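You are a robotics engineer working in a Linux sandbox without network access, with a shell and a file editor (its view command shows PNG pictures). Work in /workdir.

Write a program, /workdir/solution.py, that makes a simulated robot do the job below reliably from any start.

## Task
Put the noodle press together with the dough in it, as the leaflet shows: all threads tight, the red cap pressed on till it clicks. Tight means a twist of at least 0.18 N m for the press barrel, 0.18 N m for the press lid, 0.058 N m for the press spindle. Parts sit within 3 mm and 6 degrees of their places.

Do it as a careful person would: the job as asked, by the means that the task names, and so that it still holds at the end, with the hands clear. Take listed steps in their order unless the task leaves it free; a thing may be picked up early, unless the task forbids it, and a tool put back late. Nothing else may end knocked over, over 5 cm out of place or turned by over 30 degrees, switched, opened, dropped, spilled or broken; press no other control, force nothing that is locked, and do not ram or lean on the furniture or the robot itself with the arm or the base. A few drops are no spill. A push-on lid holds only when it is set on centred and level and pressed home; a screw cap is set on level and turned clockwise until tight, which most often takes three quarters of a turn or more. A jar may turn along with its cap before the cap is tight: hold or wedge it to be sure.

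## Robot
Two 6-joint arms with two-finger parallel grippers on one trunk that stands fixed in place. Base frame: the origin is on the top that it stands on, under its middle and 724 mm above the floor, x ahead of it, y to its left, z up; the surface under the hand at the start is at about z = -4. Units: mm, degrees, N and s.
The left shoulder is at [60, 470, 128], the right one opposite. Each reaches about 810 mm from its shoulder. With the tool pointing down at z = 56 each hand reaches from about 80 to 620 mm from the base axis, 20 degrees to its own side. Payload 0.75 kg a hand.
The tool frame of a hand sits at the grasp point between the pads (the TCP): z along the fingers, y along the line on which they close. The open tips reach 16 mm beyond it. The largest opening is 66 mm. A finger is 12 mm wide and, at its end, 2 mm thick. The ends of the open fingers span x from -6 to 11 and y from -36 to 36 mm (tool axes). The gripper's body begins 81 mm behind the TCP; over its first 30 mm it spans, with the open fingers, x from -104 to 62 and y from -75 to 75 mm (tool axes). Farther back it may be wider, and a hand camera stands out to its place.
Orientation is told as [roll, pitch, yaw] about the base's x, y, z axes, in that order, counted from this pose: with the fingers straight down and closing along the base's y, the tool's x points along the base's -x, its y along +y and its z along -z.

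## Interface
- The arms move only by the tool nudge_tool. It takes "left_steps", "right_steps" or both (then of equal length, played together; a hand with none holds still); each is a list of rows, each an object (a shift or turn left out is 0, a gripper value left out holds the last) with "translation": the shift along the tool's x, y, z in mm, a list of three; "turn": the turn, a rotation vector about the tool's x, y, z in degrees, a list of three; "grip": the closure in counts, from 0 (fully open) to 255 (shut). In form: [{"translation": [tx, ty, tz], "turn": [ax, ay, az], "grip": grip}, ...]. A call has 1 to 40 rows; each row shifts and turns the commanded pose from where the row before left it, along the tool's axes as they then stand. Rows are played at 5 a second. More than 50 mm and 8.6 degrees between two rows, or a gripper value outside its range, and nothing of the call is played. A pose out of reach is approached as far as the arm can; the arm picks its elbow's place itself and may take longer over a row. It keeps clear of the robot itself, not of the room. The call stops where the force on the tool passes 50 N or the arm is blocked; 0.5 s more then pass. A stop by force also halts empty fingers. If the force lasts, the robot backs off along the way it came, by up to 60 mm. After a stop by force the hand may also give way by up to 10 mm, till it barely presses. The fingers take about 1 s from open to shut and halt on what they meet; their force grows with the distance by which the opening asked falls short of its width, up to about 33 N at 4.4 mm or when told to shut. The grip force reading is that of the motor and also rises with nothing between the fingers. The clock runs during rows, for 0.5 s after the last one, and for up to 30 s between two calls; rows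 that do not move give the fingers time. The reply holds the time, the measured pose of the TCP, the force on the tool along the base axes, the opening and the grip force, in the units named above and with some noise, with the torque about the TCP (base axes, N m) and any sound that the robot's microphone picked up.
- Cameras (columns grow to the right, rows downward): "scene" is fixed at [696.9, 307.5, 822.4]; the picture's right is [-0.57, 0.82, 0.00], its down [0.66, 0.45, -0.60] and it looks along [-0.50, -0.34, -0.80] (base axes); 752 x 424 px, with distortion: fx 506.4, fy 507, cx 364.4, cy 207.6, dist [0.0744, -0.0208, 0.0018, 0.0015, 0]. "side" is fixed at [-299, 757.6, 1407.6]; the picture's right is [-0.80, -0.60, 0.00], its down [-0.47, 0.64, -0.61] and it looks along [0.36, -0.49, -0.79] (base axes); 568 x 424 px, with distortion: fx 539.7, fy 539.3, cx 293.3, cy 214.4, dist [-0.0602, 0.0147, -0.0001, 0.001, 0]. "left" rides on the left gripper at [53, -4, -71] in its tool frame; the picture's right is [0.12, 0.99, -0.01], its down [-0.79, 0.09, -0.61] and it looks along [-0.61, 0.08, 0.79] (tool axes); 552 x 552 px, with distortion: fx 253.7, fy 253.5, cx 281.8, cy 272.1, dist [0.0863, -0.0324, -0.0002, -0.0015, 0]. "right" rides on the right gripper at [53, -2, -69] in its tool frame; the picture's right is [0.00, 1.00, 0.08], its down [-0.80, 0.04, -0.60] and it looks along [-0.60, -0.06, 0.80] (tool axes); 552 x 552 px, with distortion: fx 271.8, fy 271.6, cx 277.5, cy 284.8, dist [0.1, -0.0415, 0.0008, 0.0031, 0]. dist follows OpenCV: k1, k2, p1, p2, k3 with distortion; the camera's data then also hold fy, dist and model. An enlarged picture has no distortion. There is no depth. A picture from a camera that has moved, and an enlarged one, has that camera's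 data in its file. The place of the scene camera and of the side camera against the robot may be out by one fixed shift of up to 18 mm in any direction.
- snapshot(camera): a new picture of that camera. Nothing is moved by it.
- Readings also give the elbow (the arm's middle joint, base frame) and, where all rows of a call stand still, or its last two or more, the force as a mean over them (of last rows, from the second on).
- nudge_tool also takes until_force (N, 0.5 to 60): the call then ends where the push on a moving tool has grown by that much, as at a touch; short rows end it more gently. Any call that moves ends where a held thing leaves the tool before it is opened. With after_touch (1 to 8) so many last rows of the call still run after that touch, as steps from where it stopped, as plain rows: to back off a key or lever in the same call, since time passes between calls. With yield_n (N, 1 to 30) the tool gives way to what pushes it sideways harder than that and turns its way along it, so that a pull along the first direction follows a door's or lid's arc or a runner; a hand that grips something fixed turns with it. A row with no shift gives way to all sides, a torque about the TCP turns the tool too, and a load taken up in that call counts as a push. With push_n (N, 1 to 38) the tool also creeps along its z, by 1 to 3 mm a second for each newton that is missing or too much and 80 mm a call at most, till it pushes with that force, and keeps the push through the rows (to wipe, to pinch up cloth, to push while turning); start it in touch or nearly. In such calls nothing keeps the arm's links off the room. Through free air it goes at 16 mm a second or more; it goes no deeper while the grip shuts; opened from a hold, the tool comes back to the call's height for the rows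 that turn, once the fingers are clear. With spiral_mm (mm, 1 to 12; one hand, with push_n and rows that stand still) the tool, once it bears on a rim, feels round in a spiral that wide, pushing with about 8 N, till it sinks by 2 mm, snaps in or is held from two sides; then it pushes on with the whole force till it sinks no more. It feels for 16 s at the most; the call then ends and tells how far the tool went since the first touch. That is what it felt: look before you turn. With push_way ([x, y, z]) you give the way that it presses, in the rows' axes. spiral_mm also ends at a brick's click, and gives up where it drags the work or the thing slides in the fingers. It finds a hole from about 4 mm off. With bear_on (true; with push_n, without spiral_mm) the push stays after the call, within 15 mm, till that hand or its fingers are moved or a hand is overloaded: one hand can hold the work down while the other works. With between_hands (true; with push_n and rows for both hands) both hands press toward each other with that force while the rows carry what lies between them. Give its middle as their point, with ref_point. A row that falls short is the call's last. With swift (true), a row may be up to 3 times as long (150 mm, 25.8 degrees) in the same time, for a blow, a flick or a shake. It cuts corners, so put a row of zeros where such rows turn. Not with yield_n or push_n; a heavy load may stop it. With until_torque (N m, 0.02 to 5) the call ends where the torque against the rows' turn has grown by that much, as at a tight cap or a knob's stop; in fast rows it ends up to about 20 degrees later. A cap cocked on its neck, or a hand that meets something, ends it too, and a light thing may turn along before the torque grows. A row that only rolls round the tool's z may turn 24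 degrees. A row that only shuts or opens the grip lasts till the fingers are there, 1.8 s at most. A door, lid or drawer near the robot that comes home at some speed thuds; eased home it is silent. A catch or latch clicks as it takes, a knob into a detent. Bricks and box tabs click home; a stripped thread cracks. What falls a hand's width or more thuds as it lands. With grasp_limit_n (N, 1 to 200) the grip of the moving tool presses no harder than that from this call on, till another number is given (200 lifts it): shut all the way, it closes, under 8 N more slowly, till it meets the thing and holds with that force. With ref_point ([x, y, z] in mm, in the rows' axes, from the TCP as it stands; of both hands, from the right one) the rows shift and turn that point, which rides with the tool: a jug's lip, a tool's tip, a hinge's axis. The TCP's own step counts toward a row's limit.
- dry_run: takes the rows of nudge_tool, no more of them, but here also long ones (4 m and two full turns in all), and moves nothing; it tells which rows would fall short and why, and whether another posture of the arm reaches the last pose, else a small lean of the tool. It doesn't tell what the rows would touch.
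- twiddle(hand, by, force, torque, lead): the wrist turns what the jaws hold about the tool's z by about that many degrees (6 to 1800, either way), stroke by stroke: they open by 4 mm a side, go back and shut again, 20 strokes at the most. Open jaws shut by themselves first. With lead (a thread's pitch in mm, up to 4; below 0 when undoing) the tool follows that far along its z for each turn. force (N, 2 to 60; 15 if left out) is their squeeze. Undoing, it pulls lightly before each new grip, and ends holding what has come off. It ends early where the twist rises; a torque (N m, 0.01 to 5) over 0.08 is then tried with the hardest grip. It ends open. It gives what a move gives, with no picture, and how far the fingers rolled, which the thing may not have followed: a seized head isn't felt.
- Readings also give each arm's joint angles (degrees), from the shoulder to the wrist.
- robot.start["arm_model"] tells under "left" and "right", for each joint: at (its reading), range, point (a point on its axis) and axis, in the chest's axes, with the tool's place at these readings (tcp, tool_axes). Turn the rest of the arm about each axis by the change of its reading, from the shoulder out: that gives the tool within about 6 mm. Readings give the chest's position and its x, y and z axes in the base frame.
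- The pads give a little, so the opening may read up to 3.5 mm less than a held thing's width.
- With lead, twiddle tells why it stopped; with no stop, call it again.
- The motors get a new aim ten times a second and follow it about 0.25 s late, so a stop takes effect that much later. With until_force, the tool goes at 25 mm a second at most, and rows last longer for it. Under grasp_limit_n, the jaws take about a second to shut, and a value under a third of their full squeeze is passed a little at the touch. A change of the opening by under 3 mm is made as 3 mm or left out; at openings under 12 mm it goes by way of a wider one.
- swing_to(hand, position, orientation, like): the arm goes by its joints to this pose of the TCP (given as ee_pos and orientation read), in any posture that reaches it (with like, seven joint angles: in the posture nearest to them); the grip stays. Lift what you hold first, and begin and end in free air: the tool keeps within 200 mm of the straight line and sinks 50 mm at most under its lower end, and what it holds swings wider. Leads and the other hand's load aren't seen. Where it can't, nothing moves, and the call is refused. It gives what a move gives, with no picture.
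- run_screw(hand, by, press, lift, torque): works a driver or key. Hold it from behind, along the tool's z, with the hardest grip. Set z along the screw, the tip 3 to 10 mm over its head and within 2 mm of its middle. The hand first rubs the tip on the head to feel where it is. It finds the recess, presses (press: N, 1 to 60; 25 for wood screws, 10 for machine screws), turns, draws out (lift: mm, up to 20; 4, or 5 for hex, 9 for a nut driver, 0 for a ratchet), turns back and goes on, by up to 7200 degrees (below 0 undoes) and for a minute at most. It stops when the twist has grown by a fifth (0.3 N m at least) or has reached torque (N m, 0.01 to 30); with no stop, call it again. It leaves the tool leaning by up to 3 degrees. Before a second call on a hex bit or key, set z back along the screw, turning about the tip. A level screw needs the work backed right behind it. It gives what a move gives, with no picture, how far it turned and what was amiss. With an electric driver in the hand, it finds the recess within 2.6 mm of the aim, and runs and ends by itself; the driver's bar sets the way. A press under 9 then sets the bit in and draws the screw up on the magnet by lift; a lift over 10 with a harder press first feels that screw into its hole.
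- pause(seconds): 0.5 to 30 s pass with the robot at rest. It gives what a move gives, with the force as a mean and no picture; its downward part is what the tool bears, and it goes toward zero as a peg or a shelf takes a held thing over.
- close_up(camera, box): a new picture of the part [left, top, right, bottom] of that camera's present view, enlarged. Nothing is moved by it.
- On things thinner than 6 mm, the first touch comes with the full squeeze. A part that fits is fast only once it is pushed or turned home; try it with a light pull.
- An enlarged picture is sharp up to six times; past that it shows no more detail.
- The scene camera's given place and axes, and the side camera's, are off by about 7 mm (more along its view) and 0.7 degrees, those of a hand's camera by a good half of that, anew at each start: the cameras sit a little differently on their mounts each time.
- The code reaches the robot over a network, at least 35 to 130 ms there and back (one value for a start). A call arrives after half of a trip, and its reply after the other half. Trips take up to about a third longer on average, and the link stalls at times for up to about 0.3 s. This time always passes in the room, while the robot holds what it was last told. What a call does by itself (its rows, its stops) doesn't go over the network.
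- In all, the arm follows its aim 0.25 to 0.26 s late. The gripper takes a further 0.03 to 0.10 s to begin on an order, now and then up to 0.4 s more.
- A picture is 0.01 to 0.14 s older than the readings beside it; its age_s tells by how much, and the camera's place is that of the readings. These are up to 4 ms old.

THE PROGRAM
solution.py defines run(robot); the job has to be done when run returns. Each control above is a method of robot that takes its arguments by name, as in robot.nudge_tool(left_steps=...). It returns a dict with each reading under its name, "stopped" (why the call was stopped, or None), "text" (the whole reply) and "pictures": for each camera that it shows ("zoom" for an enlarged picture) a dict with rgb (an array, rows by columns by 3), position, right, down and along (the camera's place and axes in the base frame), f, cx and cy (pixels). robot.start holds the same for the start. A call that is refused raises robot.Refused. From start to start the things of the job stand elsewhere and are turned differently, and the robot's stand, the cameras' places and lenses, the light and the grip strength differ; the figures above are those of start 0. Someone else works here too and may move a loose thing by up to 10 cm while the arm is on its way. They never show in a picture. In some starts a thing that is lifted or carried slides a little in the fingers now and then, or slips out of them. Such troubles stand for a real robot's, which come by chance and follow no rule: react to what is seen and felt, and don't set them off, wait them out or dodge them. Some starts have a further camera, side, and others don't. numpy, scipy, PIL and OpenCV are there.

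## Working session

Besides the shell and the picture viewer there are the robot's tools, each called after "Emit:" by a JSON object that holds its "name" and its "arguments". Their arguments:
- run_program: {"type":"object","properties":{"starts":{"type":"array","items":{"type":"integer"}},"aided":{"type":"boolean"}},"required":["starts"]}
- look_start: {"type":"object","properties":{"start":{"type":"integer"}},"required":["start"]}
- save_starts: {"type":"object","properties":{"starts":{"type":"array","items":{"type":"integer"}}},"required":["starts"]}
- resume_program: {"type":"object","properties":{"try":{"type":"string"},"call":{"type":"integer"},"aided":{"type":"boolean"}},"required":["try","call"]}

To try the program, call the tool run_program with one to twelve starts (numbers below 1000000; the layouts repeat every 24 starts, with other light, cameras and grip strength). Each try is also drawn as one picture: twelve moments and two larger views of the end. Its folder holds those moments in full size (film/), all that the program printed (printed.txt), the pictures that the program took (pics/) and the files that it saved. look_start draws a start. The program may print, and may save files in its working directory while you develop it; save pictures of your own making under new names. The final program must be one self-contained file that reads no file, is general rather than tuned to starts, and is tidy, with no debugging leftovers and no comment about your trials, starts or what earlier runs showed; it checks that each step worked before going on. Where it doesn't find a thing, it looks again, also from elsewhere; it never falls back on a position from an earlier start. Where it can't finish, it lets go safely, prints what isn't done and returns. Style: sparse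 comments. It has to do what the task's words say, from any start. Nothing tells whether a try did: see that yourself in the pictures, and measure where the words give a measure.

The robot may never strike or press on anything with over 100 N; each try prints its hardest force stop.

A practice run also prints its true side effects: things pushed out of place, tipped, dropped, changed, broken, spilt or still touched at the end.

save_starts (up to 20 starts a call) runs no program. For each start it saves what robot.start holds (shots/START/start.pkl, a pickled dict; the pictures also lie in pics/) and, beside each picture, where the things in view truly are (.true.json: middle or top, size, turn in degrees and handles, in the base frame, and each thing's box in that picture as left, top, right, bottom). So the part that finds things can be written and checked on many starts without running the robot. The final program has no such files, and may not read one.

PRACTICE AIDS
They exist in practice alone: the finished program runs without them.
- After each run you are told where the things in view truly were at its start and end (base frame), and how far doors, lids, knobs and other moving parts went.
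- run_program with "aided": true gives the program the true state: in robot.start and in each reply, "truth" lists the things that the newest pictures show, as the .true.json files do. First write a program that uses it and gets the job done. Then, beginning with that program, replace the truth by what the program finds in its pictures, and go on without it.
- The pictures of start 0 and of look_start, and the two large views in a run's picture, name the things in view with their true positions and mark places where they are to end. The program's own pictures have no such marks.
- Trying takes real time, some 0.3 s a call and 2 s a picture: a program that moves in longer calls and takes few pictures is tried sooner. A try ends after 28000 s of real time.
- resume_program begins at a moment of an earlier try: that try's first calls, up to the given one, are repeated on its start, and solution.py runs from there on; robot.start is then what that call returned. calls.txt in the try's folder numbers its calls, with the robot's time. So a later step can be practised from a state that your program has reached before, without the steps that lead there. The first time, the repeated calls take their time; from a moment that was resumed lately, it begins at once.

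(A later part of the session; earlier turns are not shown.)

```bash
cd /workdir && cat src/l_press.py src/m_job.py src/x_dev.py
```

```text
# ---------------------------------------------------------------- fitting parts to the press

FIRST_ROLL, LAST_ROLL = -160.0, 160.0


class Assembler(Planner):
    """Fits parts to the press with the right hand."""

    def rolled(self, pose, roll):
        """The turn about the vertical that gives the tool at this pose this roll of the wrist."""
        return heading(pose[:3, 3] - self.right.shoulder) + 180 - roll - heading(pose[:3, 0])

    def carrying(self, height, roll):
        """The tool's pose that puts the held part on the press's axis at this height."""
        pose, grip = self.stand.pose @ shift(z=height * self.scale), inv(self.right.held.pose) @ self.right.tool
        return pose @ turn(Z, self.rolled(frame(pose @ grip, pose[:3, 3]), roll)) @ grip

    def offset(self, part):
        """How far the part is from the press's axis, and how far above its seat."""
        x, y, z = carry(inv(self.stand.pose), part.pose[:3, 3])
        return math.hypot(x, y), z - part.seat * self.scale

    def offer(self, roll, across):
        """Bring the held part to just above where it enters the press."""
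        arm, part = self.right, self.right.held
        self.travel(arm, arm.joints_for(self.carrying(part.entry + 22, roll) @ shift(x=-12 - part.width / 3), 0))
        self.check_held(arm)
        self.check_press()
        if part is self.handle:
            pose = self.carrying(part.entry, roll) @ inv(arm.tool) @ part.pose
            roll += wrapped(heading(pose[:3, 0]) - heading(self.spindle.pose[:3, 0]), 90)
        for attempt in range(1, 5):
            arm.glide(self.carrying(part.entry + 14, roll))
            arm.settle(self.carrying(part.entry + 4, roll), (inv(arm.tool) @ part.pose)[:3, 3], across, 2)
            if self.locate_press(arm, 2) and self.measure_held(arm) and self.offset(part)[0] < across + 0.3 * attempt:
                return roll
        raise Trouble(f"the {part.name} could not be lined up")

    def check_press(self):
        if not self.locate_press(self.right, 10) and not self.locate_press(self.right, 45):
            self.stand.lost = True
            raise Trouble("the press is not where it was")

    def insert(self, part):
        arm, roll = self.right, FIRST_ROLL if part.twist else 0
        if part is self.cap:
            roll = wrapped(self.rolled(self.handle.pose, 90), 180)
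        roll = self.offer(roll, {self.dough: 0.9, self.handle: 0.5, self.cap: 0.5}.get(part, 0.7))
        height = {self.dough: part.entry - part.tips + 4, self.die: part.seat - 1, self.handle: part.seat - 2,
                  self.spindle: part.entry - 8, self.cap: part.entry - 4}.get(part, part.seat + 3)
        arm.glide(self.carrying(height, roll), 3, free=False)
        if part.twist:
            return self.first_stroke()
        if part is self.cap:
            self.press_home()
        self.let_go(arm, arm.gap + 7 if part is self.piston else self.opening(self.hold))
        if part is self.dough:
            part.put(arm, self.stand.pose @ shift(z=part.seat * self.scale))

    def press_home(self):
        for force in range(6, 47, 4):
            self.right.bear(force)
            if "snap" in self.right.reply["text"] or "click" in self.right.reply["text"]:
                self.clicked = True
                return self.right.bear(force + 4)

    def look_on_press(self, part):
        """Come over the press and see whether the part is on it."""
        arm, seat = self.right, self.stand.pose @ shift(z=part.seat * self.scale)
        pose = self.hand_at(self.stand.pose, Hold(max(part.seat + part.height, part.entry) + 30, 0))
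        self.park(self.left)
        self.travel(arm, arm.joints_for(pose @ turn(Z, -self.rolled(pose, 0)), 0))
        self.check_press()
        if part.lost:
            part.put(arm, seat)
        part.lost = not self.locate(arm, part, 15)

    def seated(self, part):
        """Whether the part is seen in its place; the camera judges less well along its line of sight."""
        self.check_press()
        if not self.locate(self.right, part, 8):
            part.lost = part.fallen = True
            raise Trouble(f"the {part.name} is not on the press")
        miss = self.middle(part) - self.middle(part, self.stand.pose @ shift(z=part.seat * self.scale))
        ray = unit(self.middle(part) - self.right.camera[:3, 3])
        log('SEAT', part.name, miss, 'across %.2f along %.2f tilt %.1f' % (length(np.cross(miss, ray)), miss @ ray, tilt_of(part.pose)))
        slack = 4 if part is self.dough else 2
        return length(np.cross(miss, ray)) < slack and abs(miss @ ray) < 7 and tilt_of(part.pose) < 5

    def join(self, part):
        self.press.append(part)
        part.attach(self.stand, shift(z=part.seat * self.scale)
                    @ turn(Z, heading((inv(self.stand.pose) @ part.pose)[:3, 0])))

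    def roll_to(self, roll, pace, **options):
        """Roll the wrist by pace degrees a row; true if the twist stopped it."""
        aim = self.right.aim
        rows = 1 + int(abs(roll - math.degrees(aim[5])) / pace)
        return self.twist(np.linspace(aim, np.r_[aim[:5], math.radians(roll)], rows + 1)[1:], **options)

    def twist(self, aims, **options):
        try:
            self.right.steer(aims, still=0, **options)
        except Trouble:
            if "torque" not in self.right.reply["stopped"]:
                raise
            return True
        return False

    def first_stroke(self):
        """Turn the held part about its own axis, however it sits in the fingers, till its thread has taken."""
        arm, part = self.right, self.right.held
        height = part.seat + self.offset(part)[1] / self.scale
        path = np.array([arm.joints_for(self.carrying(height, roll), math.radians(roll))
                         for roll in np.linspace(FIRST_ROLL, LAST_ROLL, 40)])
        arm.bear(5)
        self.twist(path[1:] - path[0] + arm.aim, until_torque=0.1)

    def regrip(self, part, roll, tips, width, force=200):
        arm = self.right
        part.put(arm, part.pose)
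        arm.held, arm.load = None, 0.0
        arm.bear(0)
        arm.set_gap(width * self.scale + 16)
        self.roll_to(roll, 23)
        if not self.locate(arm, part, 5):
            raise Trouble(f"the {part.name} is not on the press")
        goal = self.hand_at(self.resting(part), Hold(tips, width, aside=0))
        goal = goal @ turn(Z, -self.rolled(goal, roll))
        miss = arm.miss(goal, TIP)
        if length(miss[:2]) > 1.0 or abs(miss[2]) > 2 or length(miss[3:5]) > 0.015:
            arm.glide(shift(z=9 - min(miss[2], 0)) @ goal, 6)
            arm.settle(goal, TIP, 1.0, 1.5)
        arm.set_gap(0, force)
        part.put(arm, part.pose, held=True)

    def screw(self, part):
        """Turn the part down, stroke by stroke; gives the torque reading of turning it freely."""
        arm, readings = self.right, [0.13]
        for stroke in range(8):
            self.regrip(part, FIRST_ROLL, part.tips, part.width, 14 if part is self.spindle else 200)
            arm.bear(5)
            if self.roll_to(LAST_ROLL, 15 if stroke < 2 else 8, until_torque=0.035 + part.twist / 3):
                break
            readings.append(arm.reply["right_moment"][2])
        return np.median(readings)

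    def tighten(self, part, free):
        """Turn on in small steps, pressing down so that the stand stays, till the twist is well over that asked."""
        arm = self.right
        tips, width = (3, 62) if part is self.lid else (part.tips, part.width)
        for push in (5, 8, 3) if part is self.spindle else (11, 17, 7):
            self.regrip(part, np.clip(math.degrees(arm.q[5]), FIRST_ROLL, 120), tips, width)
            arm.bear(push)
            twists = [0.0]
            while len(twists) < 13 and np.mean(twists[-2:]) < 0.05 + 1.6 * part.twist:
                self.roll_to(math.degrees(arm.aim[5]) + 2, 3)
                twists.append(arm.reply["right_moment"][2] - free)
            if np.convolve(twists, [0.5, 0.5]).max() > 0.03 + 1.3 * part.twist:
                arm.held = part
                return self.let_go(arm, min(WIDEST, width * self.scale + 16))
        raise Trouble(f"the {part.name} is not tight")


# ---------------------------------------------------------------- the job

class Job(Assembler):
    attempts = 0

    def prepare(self):
        for arm in self.arms:
            if arm.mount is arm.given_mount:
                self.attempts += 1
                arm.follow([np.radians([-35 * arm.side, 0, 90, 0, 90, 50 * (self.attempts // 3 % 3)])], 40)
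                calibrate_mount(arm)
        for _ in range(3):
            self.survey(with_board=True)
            rough = [arm for arm in self.arms if self.calibration.count(arm) < 4]
            if not rough:
                break
            for arm in rough:
                self.orbit(arm)
        self.need(*self.parts)
        self.fixtures = [carry(self.spindle.pose, ring(40, 0, 12)), carry(self.handle.pose, ring(50, 0, 12))]

    def need(self, *parts):
        for part in parts:
            if part.lost:
                raise Trouble(f"the {part.name} was not found")

    def fit(self, part):
        self.need(self.stand)
        if len(self.press) == 1 and not self.on_press(part):
            self.place_stand()
        if part.lost or self.on_press(part):
            self.look_on_press(part)
        self.need(part)
        if not self.on_press(part) or not (part.twist or self.seated(part)):
            if not self.on_press(part):
                self.bring(part)
            self.take(self.right, part, self.usual_hold(part))
            self.insert(part)
        if part.twist:
            self.tighten(part, self.screw(part))
        if not self.seated(part):
            raise Trouble(f"the {part.name} is not in its place")
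        self.join(part)

    def come_clear(self):
        """Set down what is held and lift both hands away."""
        for arm in sorted(self.arms, key=lambda a: a.tool[2, 3]):
            part = arm.held
            if part and not self.measure_held(arm):
                arm.held, arm.load, part.anchor, part.lost, part.fallen = None, 0.0, None, True, True
            arm.bear(0)
            if not arm.held:
                arm.set_gap(min(WIDEST, arm.gap + 12))
            hand = self.hand_cloud(arm)
            arm.follow([self.raised(arm, arm.q, hand, min(carry(arm.tool, hand)[:, 2].min() + 45, 290))], 8)
            if arm.held:
                self.put_away(arm)
            self.park(arm)

    def persist(self, step, *parts):
        for attempt in range(7):
            try:
                if attempt:
                    self.come_clear()
                    self.survey()
                return step(*parts)
            except Trouble as trouble:
                print("Setback:", trouble)
        raise Trouble("too many setbacks")


def run(robot):
    job = Job(robot)
    try:
        job.persist(job.prepare)
        for part in job.parts[1:]:
            job.persist(job.fit, part)
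        print("The noodle press is assembled.")
    except Trouble:
        print("Not done:", ", ".join(part.name for part in job.parts if part not in job.press), "not fitted.")
    try:
        job.come_clear()
    except Trouble as trouble:
        print("The hands may not be clear:", trouble)

# ---- dev instrumentation
import pickle,time,os,functools,traceback
np.set_printoptions(precision=2,suppress=True,linewidth=200)
LOG=open('log.txt','w'); FITS=open('fits.pkl','wb'); DEPTH=[0]; CALLS=[0]; NP=[0]; W=[None]; TRUTH={}; T0=time.time()
def log(*a): print(f'[{CALLS[0]}]'+' '*DEPTH[0],*a,file=LOG,flush=True)
def show(x):
    if isinstance(x,(Part,Arm)): return x.name
    if isinstance(x,np.ndarray) and x.shape==(4,4): return f'<{x[:3,3].round(1)} z{(x[:2,2]*57.3).round(1)} h{heading(x[:3,0]):.0f}>'
    if isinstance(x,(float,np.floating)): return f'{x:.2f}'
    if isinstance(x,(tuple,list)): return '('+','.join(show(y) for y in x[:6])+')'
    return str(x)[:70]
def trace(cls,*names):
    for n in names:
        if not hasattr(cls,n): continue
        def mk(f,n):
            def g(self,*a,**k):
                log(n,*map(show,a)); DEPTH[0]+=1
                try: r=f(self,*a,**k)
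                except Trouble as e: log('!!',e); raise
                finally: DEPTH[0]-=1
                if r is not None: log(' ->',n,show(r))
                return r
            return g
        setattr(cls,n,mk(getattr(cls,n),n))
class Spy:
    def __init__(self,r): self.r=r; self.start=r.start; self.Refused=r.Refused; self.see(r.start)
    def see(self,x):
        for t in x.get('truth') or []:
            o=TRUTH.get(t['name']); TRUTH[t['name']]=t
            if o and t['name']!='napkin' and (length(np.subtract(o['centre'],t['centre']))>1.5 or abs(wrapped(o['yaw']-t['yaw']))>2 or abs(o['tilt']-t['tilt'])>1): log('TRUE',t['name'].split()[-1],t['centre'],t['yaw'],t['tilt'],{k:v for k,v in t.items() if k not in('name','centre','size','yaw','tilt','foot_top_z','box')} or '')
    def __getattr__(self,n):
        def f(**k):
            x=getattr(self.r,n)(**k); CALLS[0]+=1; self.see(x)
            extra=[l for l in x['text'].split('\n') if l and not l.startswith(('left_','right_','t:','chest','hardest','stops so','left joints','right joints'))] if n not in('close_up','snapshot') else []
            if extra: log('##',n,' | '.join(extra))
            return x
        return f
def true(name): return [t for n,t in TRUTH.items() if name in n][0]
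def overlay(view,bodies,others,tag):
    im=np.ascontiguousarray(((view.rgb[:,:,::-1]/255.)**.8*255).astype(np.uint8))
    for b in bodies:
        for u in outline(view,b,[o for o in [*bodies,*others] if o is not b],9)[1]: cv2.circle(im,tuple(np.rint(u*16).astype(int).tolist()),15,(0,255,0),-1,cv2.LINE_AA,4)
    im=im[::-1,::-1].copy(); cv2.putText(im,f'{CALLS[0]} {tag}',(4,540),0,.7,(0,255,255),2); NP[0]+=1
    cv2.imwrite(f'o{CALLS[0]:04d}.jpg',im,[1,85])
_fr=fit_rigid
def fit_rigid(views,bodies,centre,spread,others=()):
    f=_fr(views,bodies,centre,spread,others)
    v=views[-1]; nm=lambda b:([k for k,x in globals().items() if x is b.solids] or ['?'])[0]
    pickle.dump(dict(call=CALLS[0],jpg=cv2.imencode('.jpg',v.rgb[:,:,::-1],[1,97])[1],free=cv2.imencode('.png',v.free)[1],f=v.f,c=v.centre,pose=v.pose,support=f.support,centre=centre,spread=spread,
        first=[(nm(b),b.pose,b.scale) for b in bodies],bodies=[(nm(b),b.pose,b.scale) for b in f.bodies],others=[(nm(b),b.pose,b.scale) for b in others]),FITS); FITS.flush()
    log(f'fit s={f.support:.2f} n={f.count}',f.x*np.repeat([1,57.3],3),show(f.bodies[-1].pose)); overlay(views[-1],f.bodies,others,f'{f.support:.2f}')
    return f
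_settle=Arm.settle
def settle(self,goal,point,*a,**k):
    n=CALLS[0]; r=_settle(self,goal,point,*a,**k); log('settle',r,CALLS[0]-n,self.miss(goal,point)*np.repeat([1,57.3],3)); return r
Arm.settle=settle
def state(a): r=a.reply; return f"{show(a.tool)} F{r.get(a.name+'_mean force',r[a.name+'_contact_force'])} M{r[a.name+'_moment']} gap {a.gap} {r[a.name+'_gripper_force']}N"
_glide=Arm.glide
def glide(self,goal,*a,**k):
    _glide(self,goal,*a,**k); log('glide miss',self.miss(goal,TIP)[:3],state(self))
Arm.glide=glide
_sg=Arm.set_gap
def set_gap(self,*a,**k): _sg(self,*a,**k); log('gap',show(a),state(self))
Arm.set_gap=set_gap
_mh=Watcher.measure_held
def mh(self,arm,*a):
    r=_mh(self,arm,*a); log('held',r,arm.held and show(inv(arm.tool)@arm.held.pose)); return r
Watcher.measure_held=mh
def save(w,tag):
    d=dict(w={k:v for k,v in vars(w).items() if isinstance(v,(np.ndarray,float,int)) or k=='fixtures'},press=[p.name for p in w.press],
      arms=[{k:(v.name if isinstance(v,Part) else v) for k,v in vars(a).items() if k not in('robot','reply')} for a in w.arms],
      parts=[({k:v for k,v in vars(p).items() if k in('moves','lost','fallen')},p.anchor and (p.anchor[0].name,*p.anchor[1:])) for p in w.parts],bases=[p.base and p.base[1] for p in w.parts],
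      cal=([(s[0].name,*s[1:]) for s in w.calibration.sightings],w.calibration.scale,w.calibration.board),start={k:v for k,v in START[0].items() if k!='pictures'})
    pickle.dump(d,open(f'state_{tag}.pkl','wb')); log('SAVED',tag,'call',CALLS[0],'real',round(time.time()-T0))
START=[None]
def load(cls,robot,path):
    d=pickle.load(open(path,'rb')); robot.start=START[0]=dict(d['start'],pictures={a['name']:a['lens'] for a in d['arms']}); w=cls(robot)
    vars(w).update(d['w']); w.press=[getattr(w,n) for n in d['press']]
    for a,v in zip(w.arms,d['arms']): vars(a).update(v); a.held=a.held and getattr(w,a.held)
    for p,(v,an) in zip(w.parts,d['parts']): vars(p).update(v); p.anchor=an and (getattr(w,an[0]),*an[1:])
    for p,b in zip(w.parts,d.get('bases',[])): p.base=None if b is None else (w.stand,b)
    c=w.calibration; c.sightings=[(getattr(w,s[0]),*s[1:]) for s in d['cal'][0]]; c.scale,c.board=d['cal'][1:]
    return w
trace(Job,'take','set_down','let_go','locate','locate_press','offer','regrip','screw','tighten','seated','survey','orbit','fit','move','come_clear','insert','press_home','look_on_press','place_stand')
def rep(w,k):
    a=w.right; log(k,'q5 %.1f lag %.2f z %.1f'%(np.degrees(a.q[5]),np.degrees(a.aim[5]-a.q[5]),a.tool[2,3]),a.reply['right_contact_force'],a.reply['right_moment'][2],a.reply['t'],round(time.time()-T0))
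def tr(w,*ps):
    w.right.robot.snapshot(camera='scene'); s=true('stand')
    for p in ps: t=true(p.name); log('TT',p.name,'off',np.subtract(t['centre'],s['centre'])[:2],'tilt',t['tilt'],'dz %.1f'%(t['foot_top_z'][0]-s['foot_top_z'][0]-p.seat*true('board')['size'][0]/820),'stand',s['centre'],s['yaw'])
def after(cls,n,h):
    f=getattr(cls,n)
    def g(self,*a,**k): r=f(self,*a,**k); h(self,*a); return r
    setattr(cls,n,g)
after(Job,'twist',lambda w,*a:rep(w,'twist'))
after(Job,'join',lambda w,p:(tr(w,p),save(w,p.name)))
after(Job,'prepare',lambda w:(log('scale %.3f %.3f level %.1f'%(w.scale,true('board')['size'][0]/820,w.level),true('stand')['foot_top_z'],show(w.board)),save(w,'ready')))
after(Job,'choose_site',lambda w:log('site',w.site))
_find=Seeker.find
def find(w,p,shots):
    global fit_rigid
    keep,fit_rigid=fit_rigid,_fr; F=[]; f0=w.finds; w.finds=lambda *a:[F.append(x) or x for x in f0(*a)]
    try: _find(w,p,shots)
    finally: fit_rigid=keep; del w.finds
    t=true(p.name); e=lambda x:apart(w.middle(p,x[1]),t['centre'])
    log('find',p.name,'LOST' if p.lost else (w.middle(p)-t['centre']).round(),'' if p.lost else 'tilt %.0f/%s'%(tilt_of(p.pose),t['tilt']),'marks %.2f %.2f'%tuple(max([x[0] for x in F if (e(x)<40)==k] or [0]) for k in(1,0)),round(time.time()-T0))
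Seeker.find=find
_run=run
def run(robot):
    START[0]=robot.start
    try: _run(Spy(robot))
    except Exception: log(traceback.format_exc()); print(traceback.format_exc()[-400:])
    print('calls',CALLS[0],'real',round(time.time()-T0))
```

```bash
cd /workdir && ls runs | tail -8 && ls runs/024_start63 | grep -v '^o0' && grep -n -B14 -A6 '##.*force' runs/024_start63/log.txt | cut -c1-260 | head -60
```

```text
023_start59
023_start60
023_start61
023_start62
024_start63
024_start64
024_start65
024_start66
calls.txt
film
film.png
fits.pkl
log.txt
pics
printed.txt
solution.py
state_barrel.pkl
state_cap.pkl
state_die.pkl
state_dough.pkl
state_handle.pkl
state_lid.pkl
state_piston.pkl
state_ready.pkl
state_spindle.pkl
152-[123]     glide miss [-0.36  0.2   1.47] <[317.8  26.6  94.4] z[-0.2 -0.2] h-120> F[1.2, 0.8, -4.8] M[0.11, 0.0, 0.06] gap 65.1 0.1N
153-[124]     glide miss [-1.31 -1.7  -4.4 ] <[318.7  28.4  91.3] z[0.1 0.4] h-120> F[7.5, 13.7, 3.0] M[-0.12, 0.03, 0.05] gap 65.1 0.0N
154-[125]     glide miss [-0.96 -1.19 -2.57] <[318.3  27.9  98.4] z[0.  0.3] h-120> F[-2.0, -4.7, -3.3] M[0.05, -0.05, 0.08] gap 65.1 0.1N
155-[126]     glide miss [-1.67 -0.43  0.68] <[319.   27.2  86.2] z[0.1 0.1] h-120> F[9.9, 17.1, 0.8] M[-0.07, 0.05, 0.09] gap 65.1 0.1N
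156-[127]     glide miss [ 0.17 -0.41  1.52] <[317.2  27.2  94.3] z[ 0.1 -0. ] h-120> F[0.2, -0.1, -5.7] M[0.08, -0.07, 0.1] gap 65.1 0.0N
157-[128]     glide miss [ 0.44 -0.04  1.02] <[316.9  26.8  85.8] z[0.1 0. ] h-120> F[8.7, 17.9, 1.5] M[-0.1, -0.04, -0.08] gap 65.1 0.0N
158-[128]     settle True 7 [ 0.44 -0.04  1.02 -0.01  0.12 -0.05]
159-[129]     gap (0,200) <[316.7  25.2  85.7] z[-0.1 -0.4] h-120> F[0.05, 1.21, 0.05] M[0.01, -0.17, 0.13] gap 48.5 33.2N
160-[130]     TRUE stand [316.0, 21.0, 61.0] -18.0 1 
161-[130]     glide miss [0.9  1.6  8.68] <[316.   24.1 102.5] z[-0.5 -1.1] h-120> F[-9.8, -15.9, -10.1] M[-0.01, -0.07, -0.07] gap 48.5 32.7N
162-[131]     fit s=0.74 n=748 [ 0.29  0.05 -0.92 -0.11 -0.16 -0.  ] <[314.7  21.8  28.7] z[0.4 0.6] h-0>
163-[131]     held True <[ 1.   0.3 73.9] z[ 0.5 -0.2] h-120>
164-[131]    set_down right <[ 364.3 -128.3   11.7] z[0. 0.] h40>
165-[132]     TRUE stand [309.0, -3.0, 93.0] -19.0 6 
166:[132]     ## nudge_tool stopped in row 6 (right hand): the force on the tool passed its limit at 50 N (the readings are from after the stop); the commanded pose is now the measured one
167-[132]     !! the right arm was stopped: stopped in row 6 (right hand): the force on the tool passed its limit at 50 N (the readings are from after the stop); the commanded pose is now the measured one
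168-[132]    !! the right arm was stopped: stopped in row 6 (right hand): the force on the tool passed its limit at 50 N (the readings are from after the stop); the commanded pose is now the measured one
169-[132]   !! the right arm was stopped: stopped in row 6 (right hand): the force on the tool passed its limit at 50 N (the readings are from after the stop); the commanded pose is now the measured one
170-[132]  !! the right arm was stopped: stopped in row 6 (right hand): the force on the tool passed its limit at 50 N (the readings are from after the stop); the commanded pose is now the measured one
171-[132] come_clear
172-[133]  fit s=0.74 n=744 [-0.05  0.    0.01  0.02  0.03  0.  ] <[305.7  -2.8  59.9] z[2.8 4.9] h-1>
```

```bash
cd /workdir && for s in 63 64 65; do echo == $s; grep -n -m1 -B7 -A3 'TRUE barrel' runs/024_start$s/log.txt | cut -c1-200; done; head -3 runs/024_start63/calls.txt | cut -c1-200
```

```text
== 63
71-[69]     gap (40.25) <[ 451.1 -219.3  300.4] z[14.1 -0.1] h-0> F[-10.12, -6.39, -7.76] M[0.04, -0.07, -0.12] gap 40.0 0.1N
72-[70]     locate right lid 12
73-[71]      fit s=0.79 n=529 [-1.27 -0.41  2.77  0.28 -0.02 -0.  ] <[ 348.8 -192.8   12.1] z[-0.  -0.3] h-0>
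74-[71]      -> locate True
75-[72]     glide miss [-0.6  -1.22 -1.21] <[ 349.3 -191.8   59.7] z[0.1 0.2] h-140> F[0.9, 1.3, 3.4] M[-0.13, 0.02, -0.11] gap 40.0 0.0N
76-[73]     glide miss [ 0.11 -0.22  0.43] <[ 348.6 -192.8   46.1] z[0.1 0.1] h-140> F[0.2, 1.7, 2.3] M[-0.11, 0.05, -0.06] gap 40.0 0.0N
77-[73]     settle True 1 [ 0.11 -0.22  0.43 -0.14  0.07  0.13]
78:[74]     TRUE barrel [425.0, 321.0, 38.0] -35.0 93 
79-[74]     gap (0,200) <[ 348.9 -193.1   46. ] z[0.1 0.1] h-140> F[0.27, 1.13, 3.08] M[-0.12, -0.04, -0.09] gap 22.9 32.7N
80-[75]     TRUE barrel [439.0, 338.0, 38.0] 47.0 93 
81-[75]     TRUE lid [350.0, -195.0, 46.0] 142.0 0 
== 64
70-[63]     gap (60.43) <[ 451.1 -221.   301.1] z[13.9 -0. ] h0> F[-7.93, -5.54, -6.27] M[-0.04, 0.02, -0.08] gap 60.1 0.1N
71-[64]     locate right die 12
72-[65]      fit s=0.84 n=306 [-1.06 -1.37  4.23 -0.07  0.15  0.  ] <[263.6 -20.4  11.8] z[0.2 0.1] h0>
73-[65]      -> locate True
74-[66]     glide miss [ 0.32 -1.12 -1.6 ] <[265.4 -16.   45.3] z[0.2 0.2] h-120> F[1.2, 1.1, 4.0] M[-0.12, 0.02, 0.1] gap 60.1 0.1N
75-[67]     glide miss [-0.07 -0.75 -0.73] <[265.8 -16.3  32.4] z[0.2 0.2] h-120> F[1.1, 3.0, 3.3] M[-0.09, 0.01, -0.11] gap 60.1 0.1N
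76-[67]     settle True 1 [-0.07 -0.75 -0.73 -0.17  0.24 -0.06]
77:[68]     TRUE barrel [285.0, 374.0, 38.0] 173.0 93 
78-[68]     gap (0,200) <[265.6 -16.5  31.6] z[0.2 0.1] h-120> F[-0.64, 0.12, 3.68] M[0.1, -0.16, -0.08] gap 42.9 32.6N
79-[69]     TRUE die [260.0, -19.0, 37.0] 64.0 1 
80-[69]     TRUE barrel [231.0, 701.0, -668.0] 41.0 75 
== 65
70-[63]     gap (66.00) <[ 449.1 -220.9  300.5] z[13.9  0.1] h-0> F[-5.19, -3.08, -3.5] M[0.01, 0.13, -0.13] gap 66.0 0.1N
71-[64]     locate right stand 12
72-[65]      fit s=0.78 n=722 [ 0.57  3.43 -5.91  0.09  0.03  0.  ] <[386.9  23.8   6.5] z[ 0.  -0.1] h-0>
73-[65]      -> locate True
74-[66]     glide miss [ 1.11 -1.27 -1.38] <[384.6  22.9 100.2] z[ 9.7 17. ] h-120> F[1.9, 0.8, 3.0] M[-0.14, -0.04, -0.01] gap 66.0 0.1N
75-[67]     glide miss [-1.07  0.   -0.4 ] <[386.7  21.7  87.2] z[10. 17.] h-120> F[-0.1, 1.6, 3.0] M[-0.09, 0.09, 0.0] gap 66.0 0.1N
76-[68]     glide miss [-0.67  1.67  3.11] <[386.4  20.1  92.7] z[ 9.7 16.6] h-120> F[0.2, 0.7, -4.6] M[0.1, -0.01, 0.02] gap 66.0 0.0N
77:[69]     TRUE barrel [304.0, 344.0, 36.0] 10.0 90 
78-[69]     glide miss [1.36 2.87 2.96] <[384.4  18.9  83.9] z[ 9.5 16.5] h-120> F[-6.1, -9.6, -0.7] M[0.12, 0.04, -0.12] gap 66.0 0.1N
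79-[70]     TRUE barrel [309.0, 345.0, 36.0] 10.0 90 
80-[70]     glide miss [-0.9  -0.65 -2.42] <[386.6  22.3  98.2] z[ 9.9 16.9] h-120> F[-0.1, -1.1, -3.2] M[-0.1, 0.09, 0.1] gap 66.0 0.0N
1 2.4 s nudge_tool
2 4.4 s nudge_tool
3 4.5 s close_up
```

```bash
cd /workdir && grep -n 'TRUE\|take \|gap (0\|!!' runs/024_start66/log.txt | cut -c1-160 | head -40; echo; for s in 63 65; do echo == $s; grep -n 'TRUE barrel\|take \|gap (0' runs/024_start$s/log.txt | cut -c1-140 | head -30; done
```

```text
70:[61]    !! there is no way to move the cap
71:[61]   !! there is no way to move the cap
72:[61]  !! there is no way to move the cap
90:[81]    !! there is no way to move the cap
91:[81]   !! there is no way to move the cap
92:[81]  !! there is no way to move the cap
110:[101]    !! there is no way to move the cap
111:[101]   !! there is no way to move the cap
112:[101]  !! there is no way to move the cap
130:[121]    !! there is no way to move the cap
131:[121]   !! there is no way to move the cap
132:[121]  !! there is no way to move the cap
150:[141]    !! there is no way to move the cap
151:[141]   !! there is no way to move the cap
152:[141]  !! there is no way to move the cap
170:[161]    !! there is no way to move the cap
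171:[161]   !! there is no way to move the cap
172:[161]  !! there is no way to move the cap
190:[181]    !! there is no way to move the cap
191:[181]   !! there is no way to move the cap
192:[181]  !! there is no way to move the cap

== 63
70:[67]    take right lid (21,26,0,0,0)
78:[74]     TRUE barrel [425.0, 321.0, 38.0] -35.0 93 
79:[74]     gap (0,200) <[ 348.9 -193.1   46. ] z[0.1 0.1] h-140> F[0.27, 1.13, 3.08] M[-0.12, -0.04, -0.09] gap 22.9 32.7N
80:[75]     TRUE barrel [439.0, 338.0, 38.0] 47.0 93 
111:[98]    take right lid (21,26,0,0,0)
124:[107]     gap (0,200) <[ 350.8 -193.    47.1] z[0.  0.2] h-160> F[1.3, 1.15, 2.81] M[-0.12, 0.03, 0.13] gap 23.3 32.9N
145:[117]    take right stand (65.50,52.60,0,0,3.00)
159:[129]     gap (0,200) <[316.7  25.2  85.7] z[-0.1 -0.4] h-120> F[0.05, 1.21, 0.05] M[0.01, -0.17, 0.13] gap 48.5 33.2N
206:[166]    take right stand (65.50,52.60,0,0,3.00)
214:[173]     gap (0,200) <[354.5 -75.   85.4] z[-0.3 -0.1] h-120> F[-1.96, -3.97, 1.15] M[0.09, 0.3, 0.05] gap 48.5 33.1N
234:[183]  take right die (5.50,45.80,0,0,3.00)
244:[191]   gap (0,200) <[ 246.3 -123.8   30.9] z[0.1 0.1] h-40> F[1.36, 1.36, 3.44] M[-0.03, 0.1, 0.0] gap 41.1 33.1N
290:[209]   take left barrel (50,54,-93.06,10,3.00)
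301:[218]    gap (0,200) <[441.  335.3  42.1] z[ 0.2 -0.2] h141> F[0.02, 0.21, 3.73] M[0.06, -0.06, 0.13] gap 49.6 33.1N
302:[219]    TRUE barrel [438.0, 338.0, 59.0] 47.0 93 
307:[221]    TRUE barrel [440.0, 323.0, 38.0] 51.0 93 
327:[242]   take left barrel (50,54,-107.93,10,3.00)
342:[251]    gap (0,200) <[441.3 321.4  41.8] z[12.3 -9.1] h144> F[0.28, 0.1, 3.3] M[0.06, -0.01, -0.07] gap 48.8 32.7N
343:[252]    TRUE barrel [438.0, 323.0, 59.0] 51.0 93 
348:[254]    TRUE barrel [220.0, 61.0, 67.0] -13.0 93 
351:[256]    TRUE barrel [220.0, 62.0, 49.0] -12.0 93 
353:[257]    TRUE barrel [219.0, 61.0, 38.0] -12.0 93 
356:[259]     TRUE barrel [225.0, 60.0, 38.0] -12.0 93 
368:[261]   take left barrel (50,54,-61.52,10,3.00)
381:[267]    gap (0,200) <[223.6  53.7  40.3] z[ 5.7 29.2] h79> F[1.42, -2.66, 3.1] M[0.09, 0.0, 0.0] gap 49.6 32.8N
382:[268]    TRUE barrel [226.0, 60.0, 60.0] -12.0 93 
387:[270]    TRUE barrel [287.0, 32.0, 81.0] -70.0 2 
390:[272]    TRUE barrel [288.0, 31.0, 64.0] -69.0 2 
392:[273]    TRUE barrel [288.0, 31.0, 56.0] -70.0 2 
395:[275]     TRUE barrel [288.0, 30.0, 55.0] -70.0 0 
== 65
69:[61]    take right stand (66.50,52.60,-20,0,3.00)
77:[69]     TRUE barrel [304.0, 344.0, 36.0] 10.0 90 
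79:[70]     TRUE barrel [309.0, 345.0, 36.0] 10.0 90 
83:[72]     gap (0,200) <[385.8  22.4  87.8] z[ 9.9 17. ] h-120> F[-0.1, -0.92, 2.67] M[-0.16, -0.01, 0.08] gap 50.9 31.6N
```

```bash
cd /workdir && sed -n 138,215p runs/024_start63/log.txt | cut -c1-200
```

```text
[115]      gap (40.27) <[216.2 -55.9  46.9] z[0.  0.2] h-120> F[-0.29, -1.06, -0.07] M[-0.05, -0.02, 0.03] gap 40.3 0.1N
[116]      glide miss [-0.43 -0.43  0.26] <[216.6 -55.6  80.6] z[0.1 0.2] h-120> F[-0.6, -1.2, -5.6] M[0.06, 0.02, -0.01] gap 40.3 0.0N
[116]     locate right lid 10
[117]      fit s=0.82 n=535 [-0.32  0.06 -0.11  0.08  0.04 -0.  ] <[215.9 -55.9  11.2] z[ 0.  -0.1] h40>
[117]      -> locate True
[117]   site [ 364.32 -128.25   11.75]
[117]   move stand (50,[ 364.32 -128.25   11.75])
[117]    take right stand (65.50,52.60,0,0,3.00)
[118]     gap (65.21) <[215.9 -55.6  81.2] z[0.2 0.3] h-120> F[0.74, 2.2, 0.1] M[0.04, -0.11, -0.02] gap 65.1 0.1N
[119]     locate right stand 12
[120]      fit s=0.74 n=903 [-0.68 -0.49  4.15  0.1   0.1  -0.  ] <[313.7  23.8  14.2] z[ 0.1 -0.1] h-0>
[120]      -> locate True
[121]     glide miss [3.53 1.   5.86] <[313.9  25.9  93. ] z[-0.2 -0.5] h-120> F[-4.5, -6.6, 0.4] M[0.12, 0.01, -0.07] gap 65.1 0.0N
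[122]     glide miss [-1.11 -0.84 -0.91] <[318.5  27.6  87.8] z[-0.   0.1] h-120> F[1.6, 3.3, 3.0] M[-0.11, -0.01, -0.12] gap 65.1 0.1N
[123]     glide miss [-0.36  0.2   1.47] <[317.8  26.6  94.4] z[-0.2 -0.2] h-120> F[1.2, 0.8, -4.8] M[0.11, 0.0, 0.06] gap 65.1 0.1N
[124]     glide miss [-1.31 -1.7  -4.4 ] <[318.7  28.4  91.3] z[0.1 0.4] h-120> F[7.5, 13.7, 3.0] M[-0.12, 0.03, 0.05] gap 65.1 0.0N
[125]     glide miss [-0.96 -1.19 -2.57] <[318.3  27.9  98.4] z[0.  0.3] h-120> F[-2.0, -4.7, -3.3] M[0.05, -0.05, 0.08] gap 65.1 0.1N
[126]     glide miss [-1.67 -0.43  0.68] <[319.   27.2  86.2] z[0.1 0.1] h-120> F[9.9, 17.1, 0.8] M[-0.07, 0.05, 0.09] gap 65.1 0.1N
[127]     glide miss [ 0.17 -0.41  1.52] <[317.2  27.2  94.3] z[ 0.1 -0. ] h-120> F[0.2, -0.1, -5.7] M[0.08, -0.07, 0.1] gap 65.1 0.0N
[128]     glide miss [ 0.44 -0.04  1.02] <[316.9  26.8  85.8] z[0.1 0. ] h-120> F[8.7, 17.9, 1.5] M[-0.1, -0.04, -0.08] gap 65.1 0.0N
[128]     settle True 7 [ 0.44 -0.04  1.02 -0.01  0.12 -0.05]
[129]     gap (0,200) <[316.7  25.2  85.7] z[-0.1 -0.4] h-120> F[0.05, 1.21, 0.05] M[0.01, -0.17, 0.13] gap 48.5 33.2N
[130]     TRUE stand [316.0, 21.0, 61.0] -18.0 1 
[130]     glide miss [0.9  1.6  8.68] <[316.   24.1 102.5] z[-0.5 -1.1] h-120> F[-9.8, -15.9, -10.1] M[-0.01, -0.07, -0.07] gap 48.5 32.7N
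[131]     fit s=0.74 n=748 [ 0.29  0.05 -0.92 -0.11 -0.16 -0.  ] <[314.7  21.8  28.7] z[0.4 0.6] h-0>
[131]     held True <[ 1.   0.3 73.9] z[ 0.5 -0.2] h-120>
[131]    set_down right <[ 364.3 -128.3   11.7] z[0. 0.] h40>
[132]     TRUE stand [309.0, -3.0, 93.0] -19.0 6 
[132]     ## nudge_tool stopped in row 6 (right hand): the force on the tool passed its limit at 50 N (the readings are from after the stop); the commanded pose is now the measured one
[132]     !! the right arm was stopped: stopped in row 6 (right hand): the force on the tool passed its limit at 50 N (the readings are from after the stop); the commanded pose is now the measured one
[132]    !! the right arm was stopped: stopped in row 6 (right hand): the force on the tool passed its limit at 50 N (the readings are from after the stop); the commanded pose is now the measured one
[132]   !! the right arm was stopped: stopped in row 6 (right hand): the force on the tool passed its limit at 50 N (the readings are from after the stop); the commanded pose is now the measured one
[132]  !! the right arm was stopped: stopped in row 6 (right hand): the force on the tool passed its limit at 50 N (the readings are from after the stop); the commanded pose is now the measured one
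[132] come_clear
[133]  fit s=0.74 n=744 [-0.05  0.    0.01  0.02  0.03  0.  ] <[305.7  -2.8  59.9] z[2.8 4.9] h-1>
[133]  held True <[ 1.   0.3 73.9] z[ 0.5 -0.2] h-120>
[134]  TRUE stand [307.0, -2.0, 89.0] -19.0 6 
[135]  TRUE stand [298.0, -16.0, 123.0] -19.0 7 
[135]  set_down right <[355.  -78.1  11.6] z[0. 0.] h60>
[136]   TRUE stand [355.0, -81.0, 69.0] -20.0 1 
[137]   fit s=0.73 n=757 [ 0.1  -0.06  3.76  0.24  0.79  0.01] <[355.2 -79.6  36.9] z[0.  0.4] h-1>
[137]   held True <[ 1.9 -0.1 77.7] z[-0.3  0.1] h-120>
[138]   TRUE stand [355.0, -80.0, 56.0] -19.0 0 
[138]   glide miss [ 0.71 -0.12 -3.55] <[355.  -76.8 100.8] z[0.1 0.7] h-120> F[0.6, 0.4, -3.4] M[-0.1, -0.01, -0.12] gap 48.5 32.3N
[139]   TRUE stand [355.0, -79.0, 45.0] -19.0 0 
[139]   glide miss [ 0.23 -0.42 -3.91] <[355.5 -76.6  90.2] z[0.2 0.8] h-120> F[-4.9, -7.0, -3.7] M[-0.04, 0.2, 0.02] gap 48.5 32.8N
[139]   let_go right 64.94
[141]    gap (64.94) <[354.1 -75.4  90.2] z[0.3 0.9] h-120> F[3.59, 3.91, -2.85] M[-0.07, 0.09, 0.06] gap 65.1 0.0N
[142]    glide miss [ 0.09 -0.27 -5.92] <[353.7 -75.8 129.6] z[0.8 1.5] h-120> F[1.0, 1.8, -4.0] M[0.08, 0.01, 0.06] gap 65.1 0.1N
[142]   locate right stand 10
[143]    fit s=0.75 n=925 [-0.32  0.22 -0.4   0.03  0.14 -0.  ] <[352.4 -77.2  12.1] z[ 0.1 -0. ] h-1>
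[143]    -> locate True
[146]  gap (66.00) <[337.1 433.8 258.2] z[0.2 1.9] h171> F[-5.68, 1.88, -4.56] M[0.02, -0.06, -0.09] gap 65.9 0.1N
[148] survey
[160]  find cap [-3.  2. -2.] tilt 1/0 marks 0.74 0.00 426
[160]  find die [-2.  2.  1.] tilt 4/0 marks 0.81 0.10 428
[160]  find stand [ 8.  5. -1.] tilt 0/0 marks 0.58 0.13 431
[160]  find piston [-4.  1.  3.] tilt 2/0 marks 0.70 0.38 432
[160]  find lid [-3.  2. -0.] tilt 1/0 marks 0.67 0.20 434
[160]  find barrel LOST  marks 0.21 0.40 447
[160]  find dough [-1. -4.  1.] tilt 0/0 marks 0.85 0.44 448
[160]  find handle [-1.  1. -1.] tilt 2/15 marks 0.59 0.30 453
[160]  find spindle [ 1.  2. -2.] tilt 1/0 marks 0.49 0.29 455
[166]  find barrel [-6.  5.  0.] tilt 93/93 marks 0.57 0.30 484
[166] fit die
[166]  place_stand
[166]   site [ 364.32 -128.25   11.11]
[166]   move stand (50,[ 364.32 -128.25   11.11])
[166]    take right stand (65.50,52.60,0,0,3.00)
[168]     gap (64.92) <[ 329.4 -199.1  309.8] z[0.  0.1] h-110> F[8.04, 6.96, 6.71] M[-0.12, 0.04, 0.09] gap 65.1 0.0N
[169]     locate right stand 12
[170]      fit s=0.73 n=948 [-0.66  0.11  2.03  0.01  0.13 -0.  ] <[353.  -77.   11.4] z[ 0.1 -0. ] h0>
[170]      -> locate True
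[171]     glide miss [-0.97  0.3  -0.44] <[355.8 -74.7  99.4] z[0.1 0.3] h-120> F[9.1, 10.9, -0.1] M[-0.05, 0.07, 0.14] gap 65.1 0.0N
[172]     glide miss [-0.73  0.2  -0.13] <[355.6 -74.6  87.1] z[0.1 0.2] h-120> F[-1.3, -2.4, 1.6] M[0.04, 0.0, 0.09] gap 65.1 0.2N
[172]     settle True 1 [-0.73  0.2  -0.13 -0.18  0.05 -0.24]
[173]     gap (0,200) <[354.5 -75.   85.4] z[-0.3 -0.1] h-120> F[-1.96, -3.97, 1.15] M[0.09, 0.3, 0.05] gap 48.5 33.1N
[174]     TRUE stand [351.0, -82.0, 59.0] -19.0 1 
```

```bash
cd /workdir && grep -n 'TRUE stand\|take \|glide\|##\|set_down' runs/024_start64/log.txt | sed 's/(the readings.*//' | awk -F'[][]' '$2>=140' | cut -c1-170 | head -70; grep -n 'TRUE stand\|take \|glide\|##\|set_down' runs/024_start65/log.txt | cut -c1-170 | tail -8
```

```text
215:[140]    set_down right <[ 406.1 -149.3   13.1] z[0. 0.] h40>
220:[143]     glide miss [-1.57  0.47 -1.18] <[ 410.6 -147.1   42.8] z[0.2 0.1] h-140> F[0.2, 2.1, 2.8] M[-0.02, 0.06, -0.03] gap 42.9 32.8N
222:[144]     glide miss [-1.83  0.09 -3.13] <[ 410.8 -146.7   33.8] z[0.3 0.2] h-140> F[4.0, 1.2, 6.9] M[0.0, 0.22, 0.11] gap 42.9 32.7N
225:[147]      glide miss [0.02 0.12 1.48] <[ 411.1 -146.2   61.7] z[0.1 0. ] h-140> F[-0.5, -0.7, -5.8] M[0.08, -0.06, -0.05] gap 59.8 0.1N
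231:[148]    take right die (5.50,45.80,0,0,3.00)
236:[152]     glide miss [-0.36 -0.17 -1.71] <[ 410.  -146.7   47.3] z[-0.   0.1] h-140> F[1.2, 1.9, 3.4] M[-0.06, 0.09, -0.11] gap 59.8 0.2N
237:[153]     glide miss [-1.22 -0.09 -2.2 ] <[ 410.8 -146.8   35.8] z[0.3 0.2] h-140> F[1.1, 0.8, 3.2] M[-0.02, 0.08, 0.05] gap 59.8 0.1N
238:[154]     glide miss [0.83 0.13 1.88] <[ 408.9 -147.    40.7] z[-0.  -0.1] h-140> F[-1.7, -1.3, -5.1] M[0.0, -0.13, -0.09] gap 59.8 0.0N
239:[155]     glide miss [-1.27 -1.43 -1.32] <[ 410.8 -145.5   34.9] z[0.4 0.4] h-140> F[0.5, 1.2, 2.1] M[-0.06, 0.03, -0.07] gap 59.8 0.0N
240:[156]     glide miss [0.71 0.45 2.03] <[ 409.  -147.3   40.6] z[0.  0.1] h-140> F[-1.0, 0.8, -4.8] M[0.14, -0.05, -0.09] gap 59.8 0.1N
241:[157]     glide miss [0.72 0.76 0.22] <[ 409.  -147.6   33.4] z[-0.  0.] h-140> F[-0.6, 0.2, 3.1] M[0.08, -0.05, -0.09] gap 59.8 0.0N
245:[159]     glide miss [0.92 0.81 4.94] <[ 408.6 -148.3   52.9] z[-0.4 -0.4] h-140> F[-1.4, -0.1, -6.2] M[0.07, -0.05, -0.11] gap 42.9 32.9N
248:[160]    set_down right <[ 406.1 -149.3   13.2] z[0. 0.] h40>
253:[163]     glide miss [-1.22  0.27 -3.29] <[ 408.4 -148.4   44.3] z[0.6 0.6] h-140> F[1.1, 1.8, 2.9] M[-0.09, 0.04, -0.01] gap 42.9 33.0N
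255:[164]     glide miss [ 0.01 -0.74 -2.99] <[ 407.2 -147.4   33. ] z[0.5 0.5] h-140> F[0.4, -0.3, 3.4] M[-0.04, 0.13, 0.03] gap 42.9 32.8N
258:[167]      glide miss [0.64 0.6  0.95] <[ 406.9 -147.9   61.8] z[1.  0.8] h-140> F[-0.5, -0.6, -5.5] M[0.11, -0.02, 0.07] gap 59.8 0.1N
283:[206]    take right cap (4,19.20,0,0,3.00)
288:[211]     glide miss [-0.74 -0.59 -2.39] <[ 307.6 -121.1   46.5] z[0.2 0. ] h-120> F[0.9, 2.1, 3.0] M[-0.04, 0.08, -0.11] gap 35.0 0.0N
289:[212]     glide miss [-0.72  0.19  0.18] <[ 307.6 -121.8   31.9] z[ 0.2 -0. ] h-120> F[0.7, 2.1, 2.4] M[-0.07, 0.01, -0.07] gap 35.0 0.1N
293:[214]     glide miss [0.91 1.54 2.5 ] <[ 306.8 -123.8   54.1] z[ 0.1 -0.1] h-120> F[-1.1, 0.1, -6.0] M[0.08, -0.08, -0.08] gap 17.6 32.5N
296:[215]    set_down right <[ 383.  -351.9   13.3] z[0. 0.] h20>
301:[218]     glide miss [-0.51  0.5   0.86] <[ 386.9 -351.    36.5] z[-2.9 -1.2] h-160> F[-7.1, -2.9, 0.3] M[0.09, -0.04, 0.04] gap 17.6 32.9N
303:[219]     glide miss [-1.63 -0.05 -5.52] <[ 387.9 -350.5   31.9] z[-2.5 -1. ] h-160> F[0.4, -0.3, 15.6] M[-0.1, 0.13, -0.07] gap 17.6 32.3N
307:[222]      glide miss [ 0.87 -0.36  1.1 ] <[ 388.4 -349.8   67.8] z[-2.7 -1. ] h-160> F[-0.3, -0.3, -6.1] M[-0.04, -0.11, -0.01] gap 34.5 0.1N
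313:[223]    take right stand (66.50,52.60,-20,0,3.00)
318:[227]     glide miss [-1.1   0.75  4.89] <[376.5  60.   99.4] z[ 9.7 16.6] h-120> F[0.2, 1.3, 2.6] M[-0.14, 0.02, 0.06] gap 65.6 0.1N
319:[228]     glide miss [-0.55  0.22  1.7 ] <[376.   60.4  90.6] z[ 9.6 17. ] h-120> F[7.9, 14.0, 0.9] M[-0.11, 0.03, -0.08] gap 65.6 0.0N
320:[229]     glide miss [0.91 1.71 2.86] <[374.6  59.   98.4] z[ 9.4 16.7] h-120> F[-0.5, -0.3, -5.2] M[0.07, -0.05, -0.05] gap 65.6 0.2N
321:[230]     glide miss [ 0.26  0.49 -1.21] <[375.2  60.1  93.5] z[ 9.7 17.2] h-120> F[1.6, 2.6, 3.5] M[-0.04, 0.12, -0.07] gap 65.6 0.0N
324:[232]     TRUE stand [371.0, 60.0, 61.0] 80.0 0 
325:[232]     glide miss [2.83 3.12 9.91] <[372.9  57.3 108.6] z[ 9.1 16. ] h-120> F[-5.7, -11.9, -14.7] M[0.05, -0.02, 0.04] gap 50.6 33.0N
329:[233]    set_down right <[ 261.6 -101.2   13.3] z[0. 0.] h-120>
330:[234]     TRUE stand [354.0, 36.0, 96.0] 81.0 7 
331:[234]     ## nudge_tool stopped in row 7 (right hand): the force on the tool passed its limit at 72 N 
339:[237]  TRUE stand [348.0, 25.0, 122.0] 81.0 9 
340:[237]  set_down right <[297.2 -48.   13.3] z[0. 0.] h-120>
341:[238]   TRUE stand [339.0, 10.0, 119.0] 81.0 14 
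342:[238]   ## nudge_tool stopped in row 5 (right hand): the force on the tool passed its limit at 64 N 
348:[241]  TRUE stand [331.0, -5.0, 118.0] 82.0 18 
349:[241]  ## nudge_tool stopped in row 10 (right hand): the force on the tool passed its limit at 50 N 
354:[244]  TRUE stand [323.0, -20.0, 111.0] 83.0 22 
355:[244]  ## nudge_tool stopped in row 8 (right hand): the force on the tool passed its limit at 50 N 
360:[246]  TRUE stand [323.0, -20.0, 107.0] 83.0 23 
361:[247]  TRUE stand [319.0, -28.0, 111.0] 80.0 3 
362:[247]  ## nudge_tool stopped in row 10 (right hand): the force on the tool passed its limit at 50 N 
368:[250]  TRUE stand [312.0, -40.0, 107.0] 80.0 7 
369:[250]  ## nudge_tool stopped in row 8 (right hand): the force on the tool passed its limit at 50 N 
374:[252]  TRUE stand [312.0, -41.0, 101.0] 80.0 7 
375:[253]  TRUE stand [302.0, -58.0, 136.0] 80.0 9 
376:[253]  set_down right <[322.1  14.3  13.3] z[0. 0.] h-120>
377:[254]   TRUE stand [320.0, 16.0, 68.0] 79.0 9 
381:[256]   TRUE stand [317.0, 14.0, 58.0] 79.0 0 
382:[256]   glide miss [ 0.76  0.84 -3.75] <[320.7  13.  105.4] z[5.  8.4] h-120> F[-9.2, -16.4, -12.4] M[0.1, -0.06, 0.08] gap 50.6 32.8N
383:[257]   TRUE stand [318.0, 14.0, 47.0] 79.0 0 
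384:[257]   glide miss [-0.31  0.86 -3.24] <[321.8  13.   93.9] z[4.9 8. ] h-120> F[-1.3, -2.9, -6.4] M[-0.17, 0.01, 0.05] gap 50.6 32.7N
386:[258]    TRUE stand [318.0, 11.0, 47.0] 79.0 1 
388:[260]    glide miss [ -0.9   -2.13 -12.41] <[319.9  10.8 145.6] z[5.6 9.6] h-121> F[0.8, -0.5, -5.1] M[0.03, -0.09, 0.01] gap 65.6 0.2N
78:[69]     glide miss [1.36 2.87 2.96] <[384.4  18.9  83.9] z[ 9.5 16.5] h-120> F[-6.1, -9.6, -0.7] M[0.12, 0.04, -0.12] gap 66.0 0.1N
80:[70]     glide miss [-0.9  -0.65 -2.42] <[386.6  22.3  98.2] z[ 9.9 16.9] h-120> F[-0.1, -1.1, -3.2] M[-0.1, 0.09, 0.1] gap 66.0 0.0N
81:[71]     glide miss [ 0.51 -1.06 -1.3 ] <[385.2  22.7  88.1] z[ 9.7 17.1] h-120> F[-0.7, -1.3, 1.8] M[0.04, -0.11, -0.02] gap 66.0 0.0N
84:[73]     TRUE stand [387.0, 24.0, 55.0] 167.0 1 
85:[73]     glide miss [ 2.08  4.73 15.61] <[384.   18.2  97.2] z[ 9.  15.5] h-120> F[-2.0, -2.8, -14.9] M[0.22, -0.1, 0.05] gap 50.9 31.4N
88:[74]    set_down right <[ 387.4 -163.     7.4] z[0. 0.] h-140>
89:[75]     TRUE stand [388.0, 23.0, 46.0] 166.0 0 
90:[75]     ## nudge_tool heard: thud | stopped in row 7 (right hand): the held thing left the tool; the commanded pose is now the measured one
```

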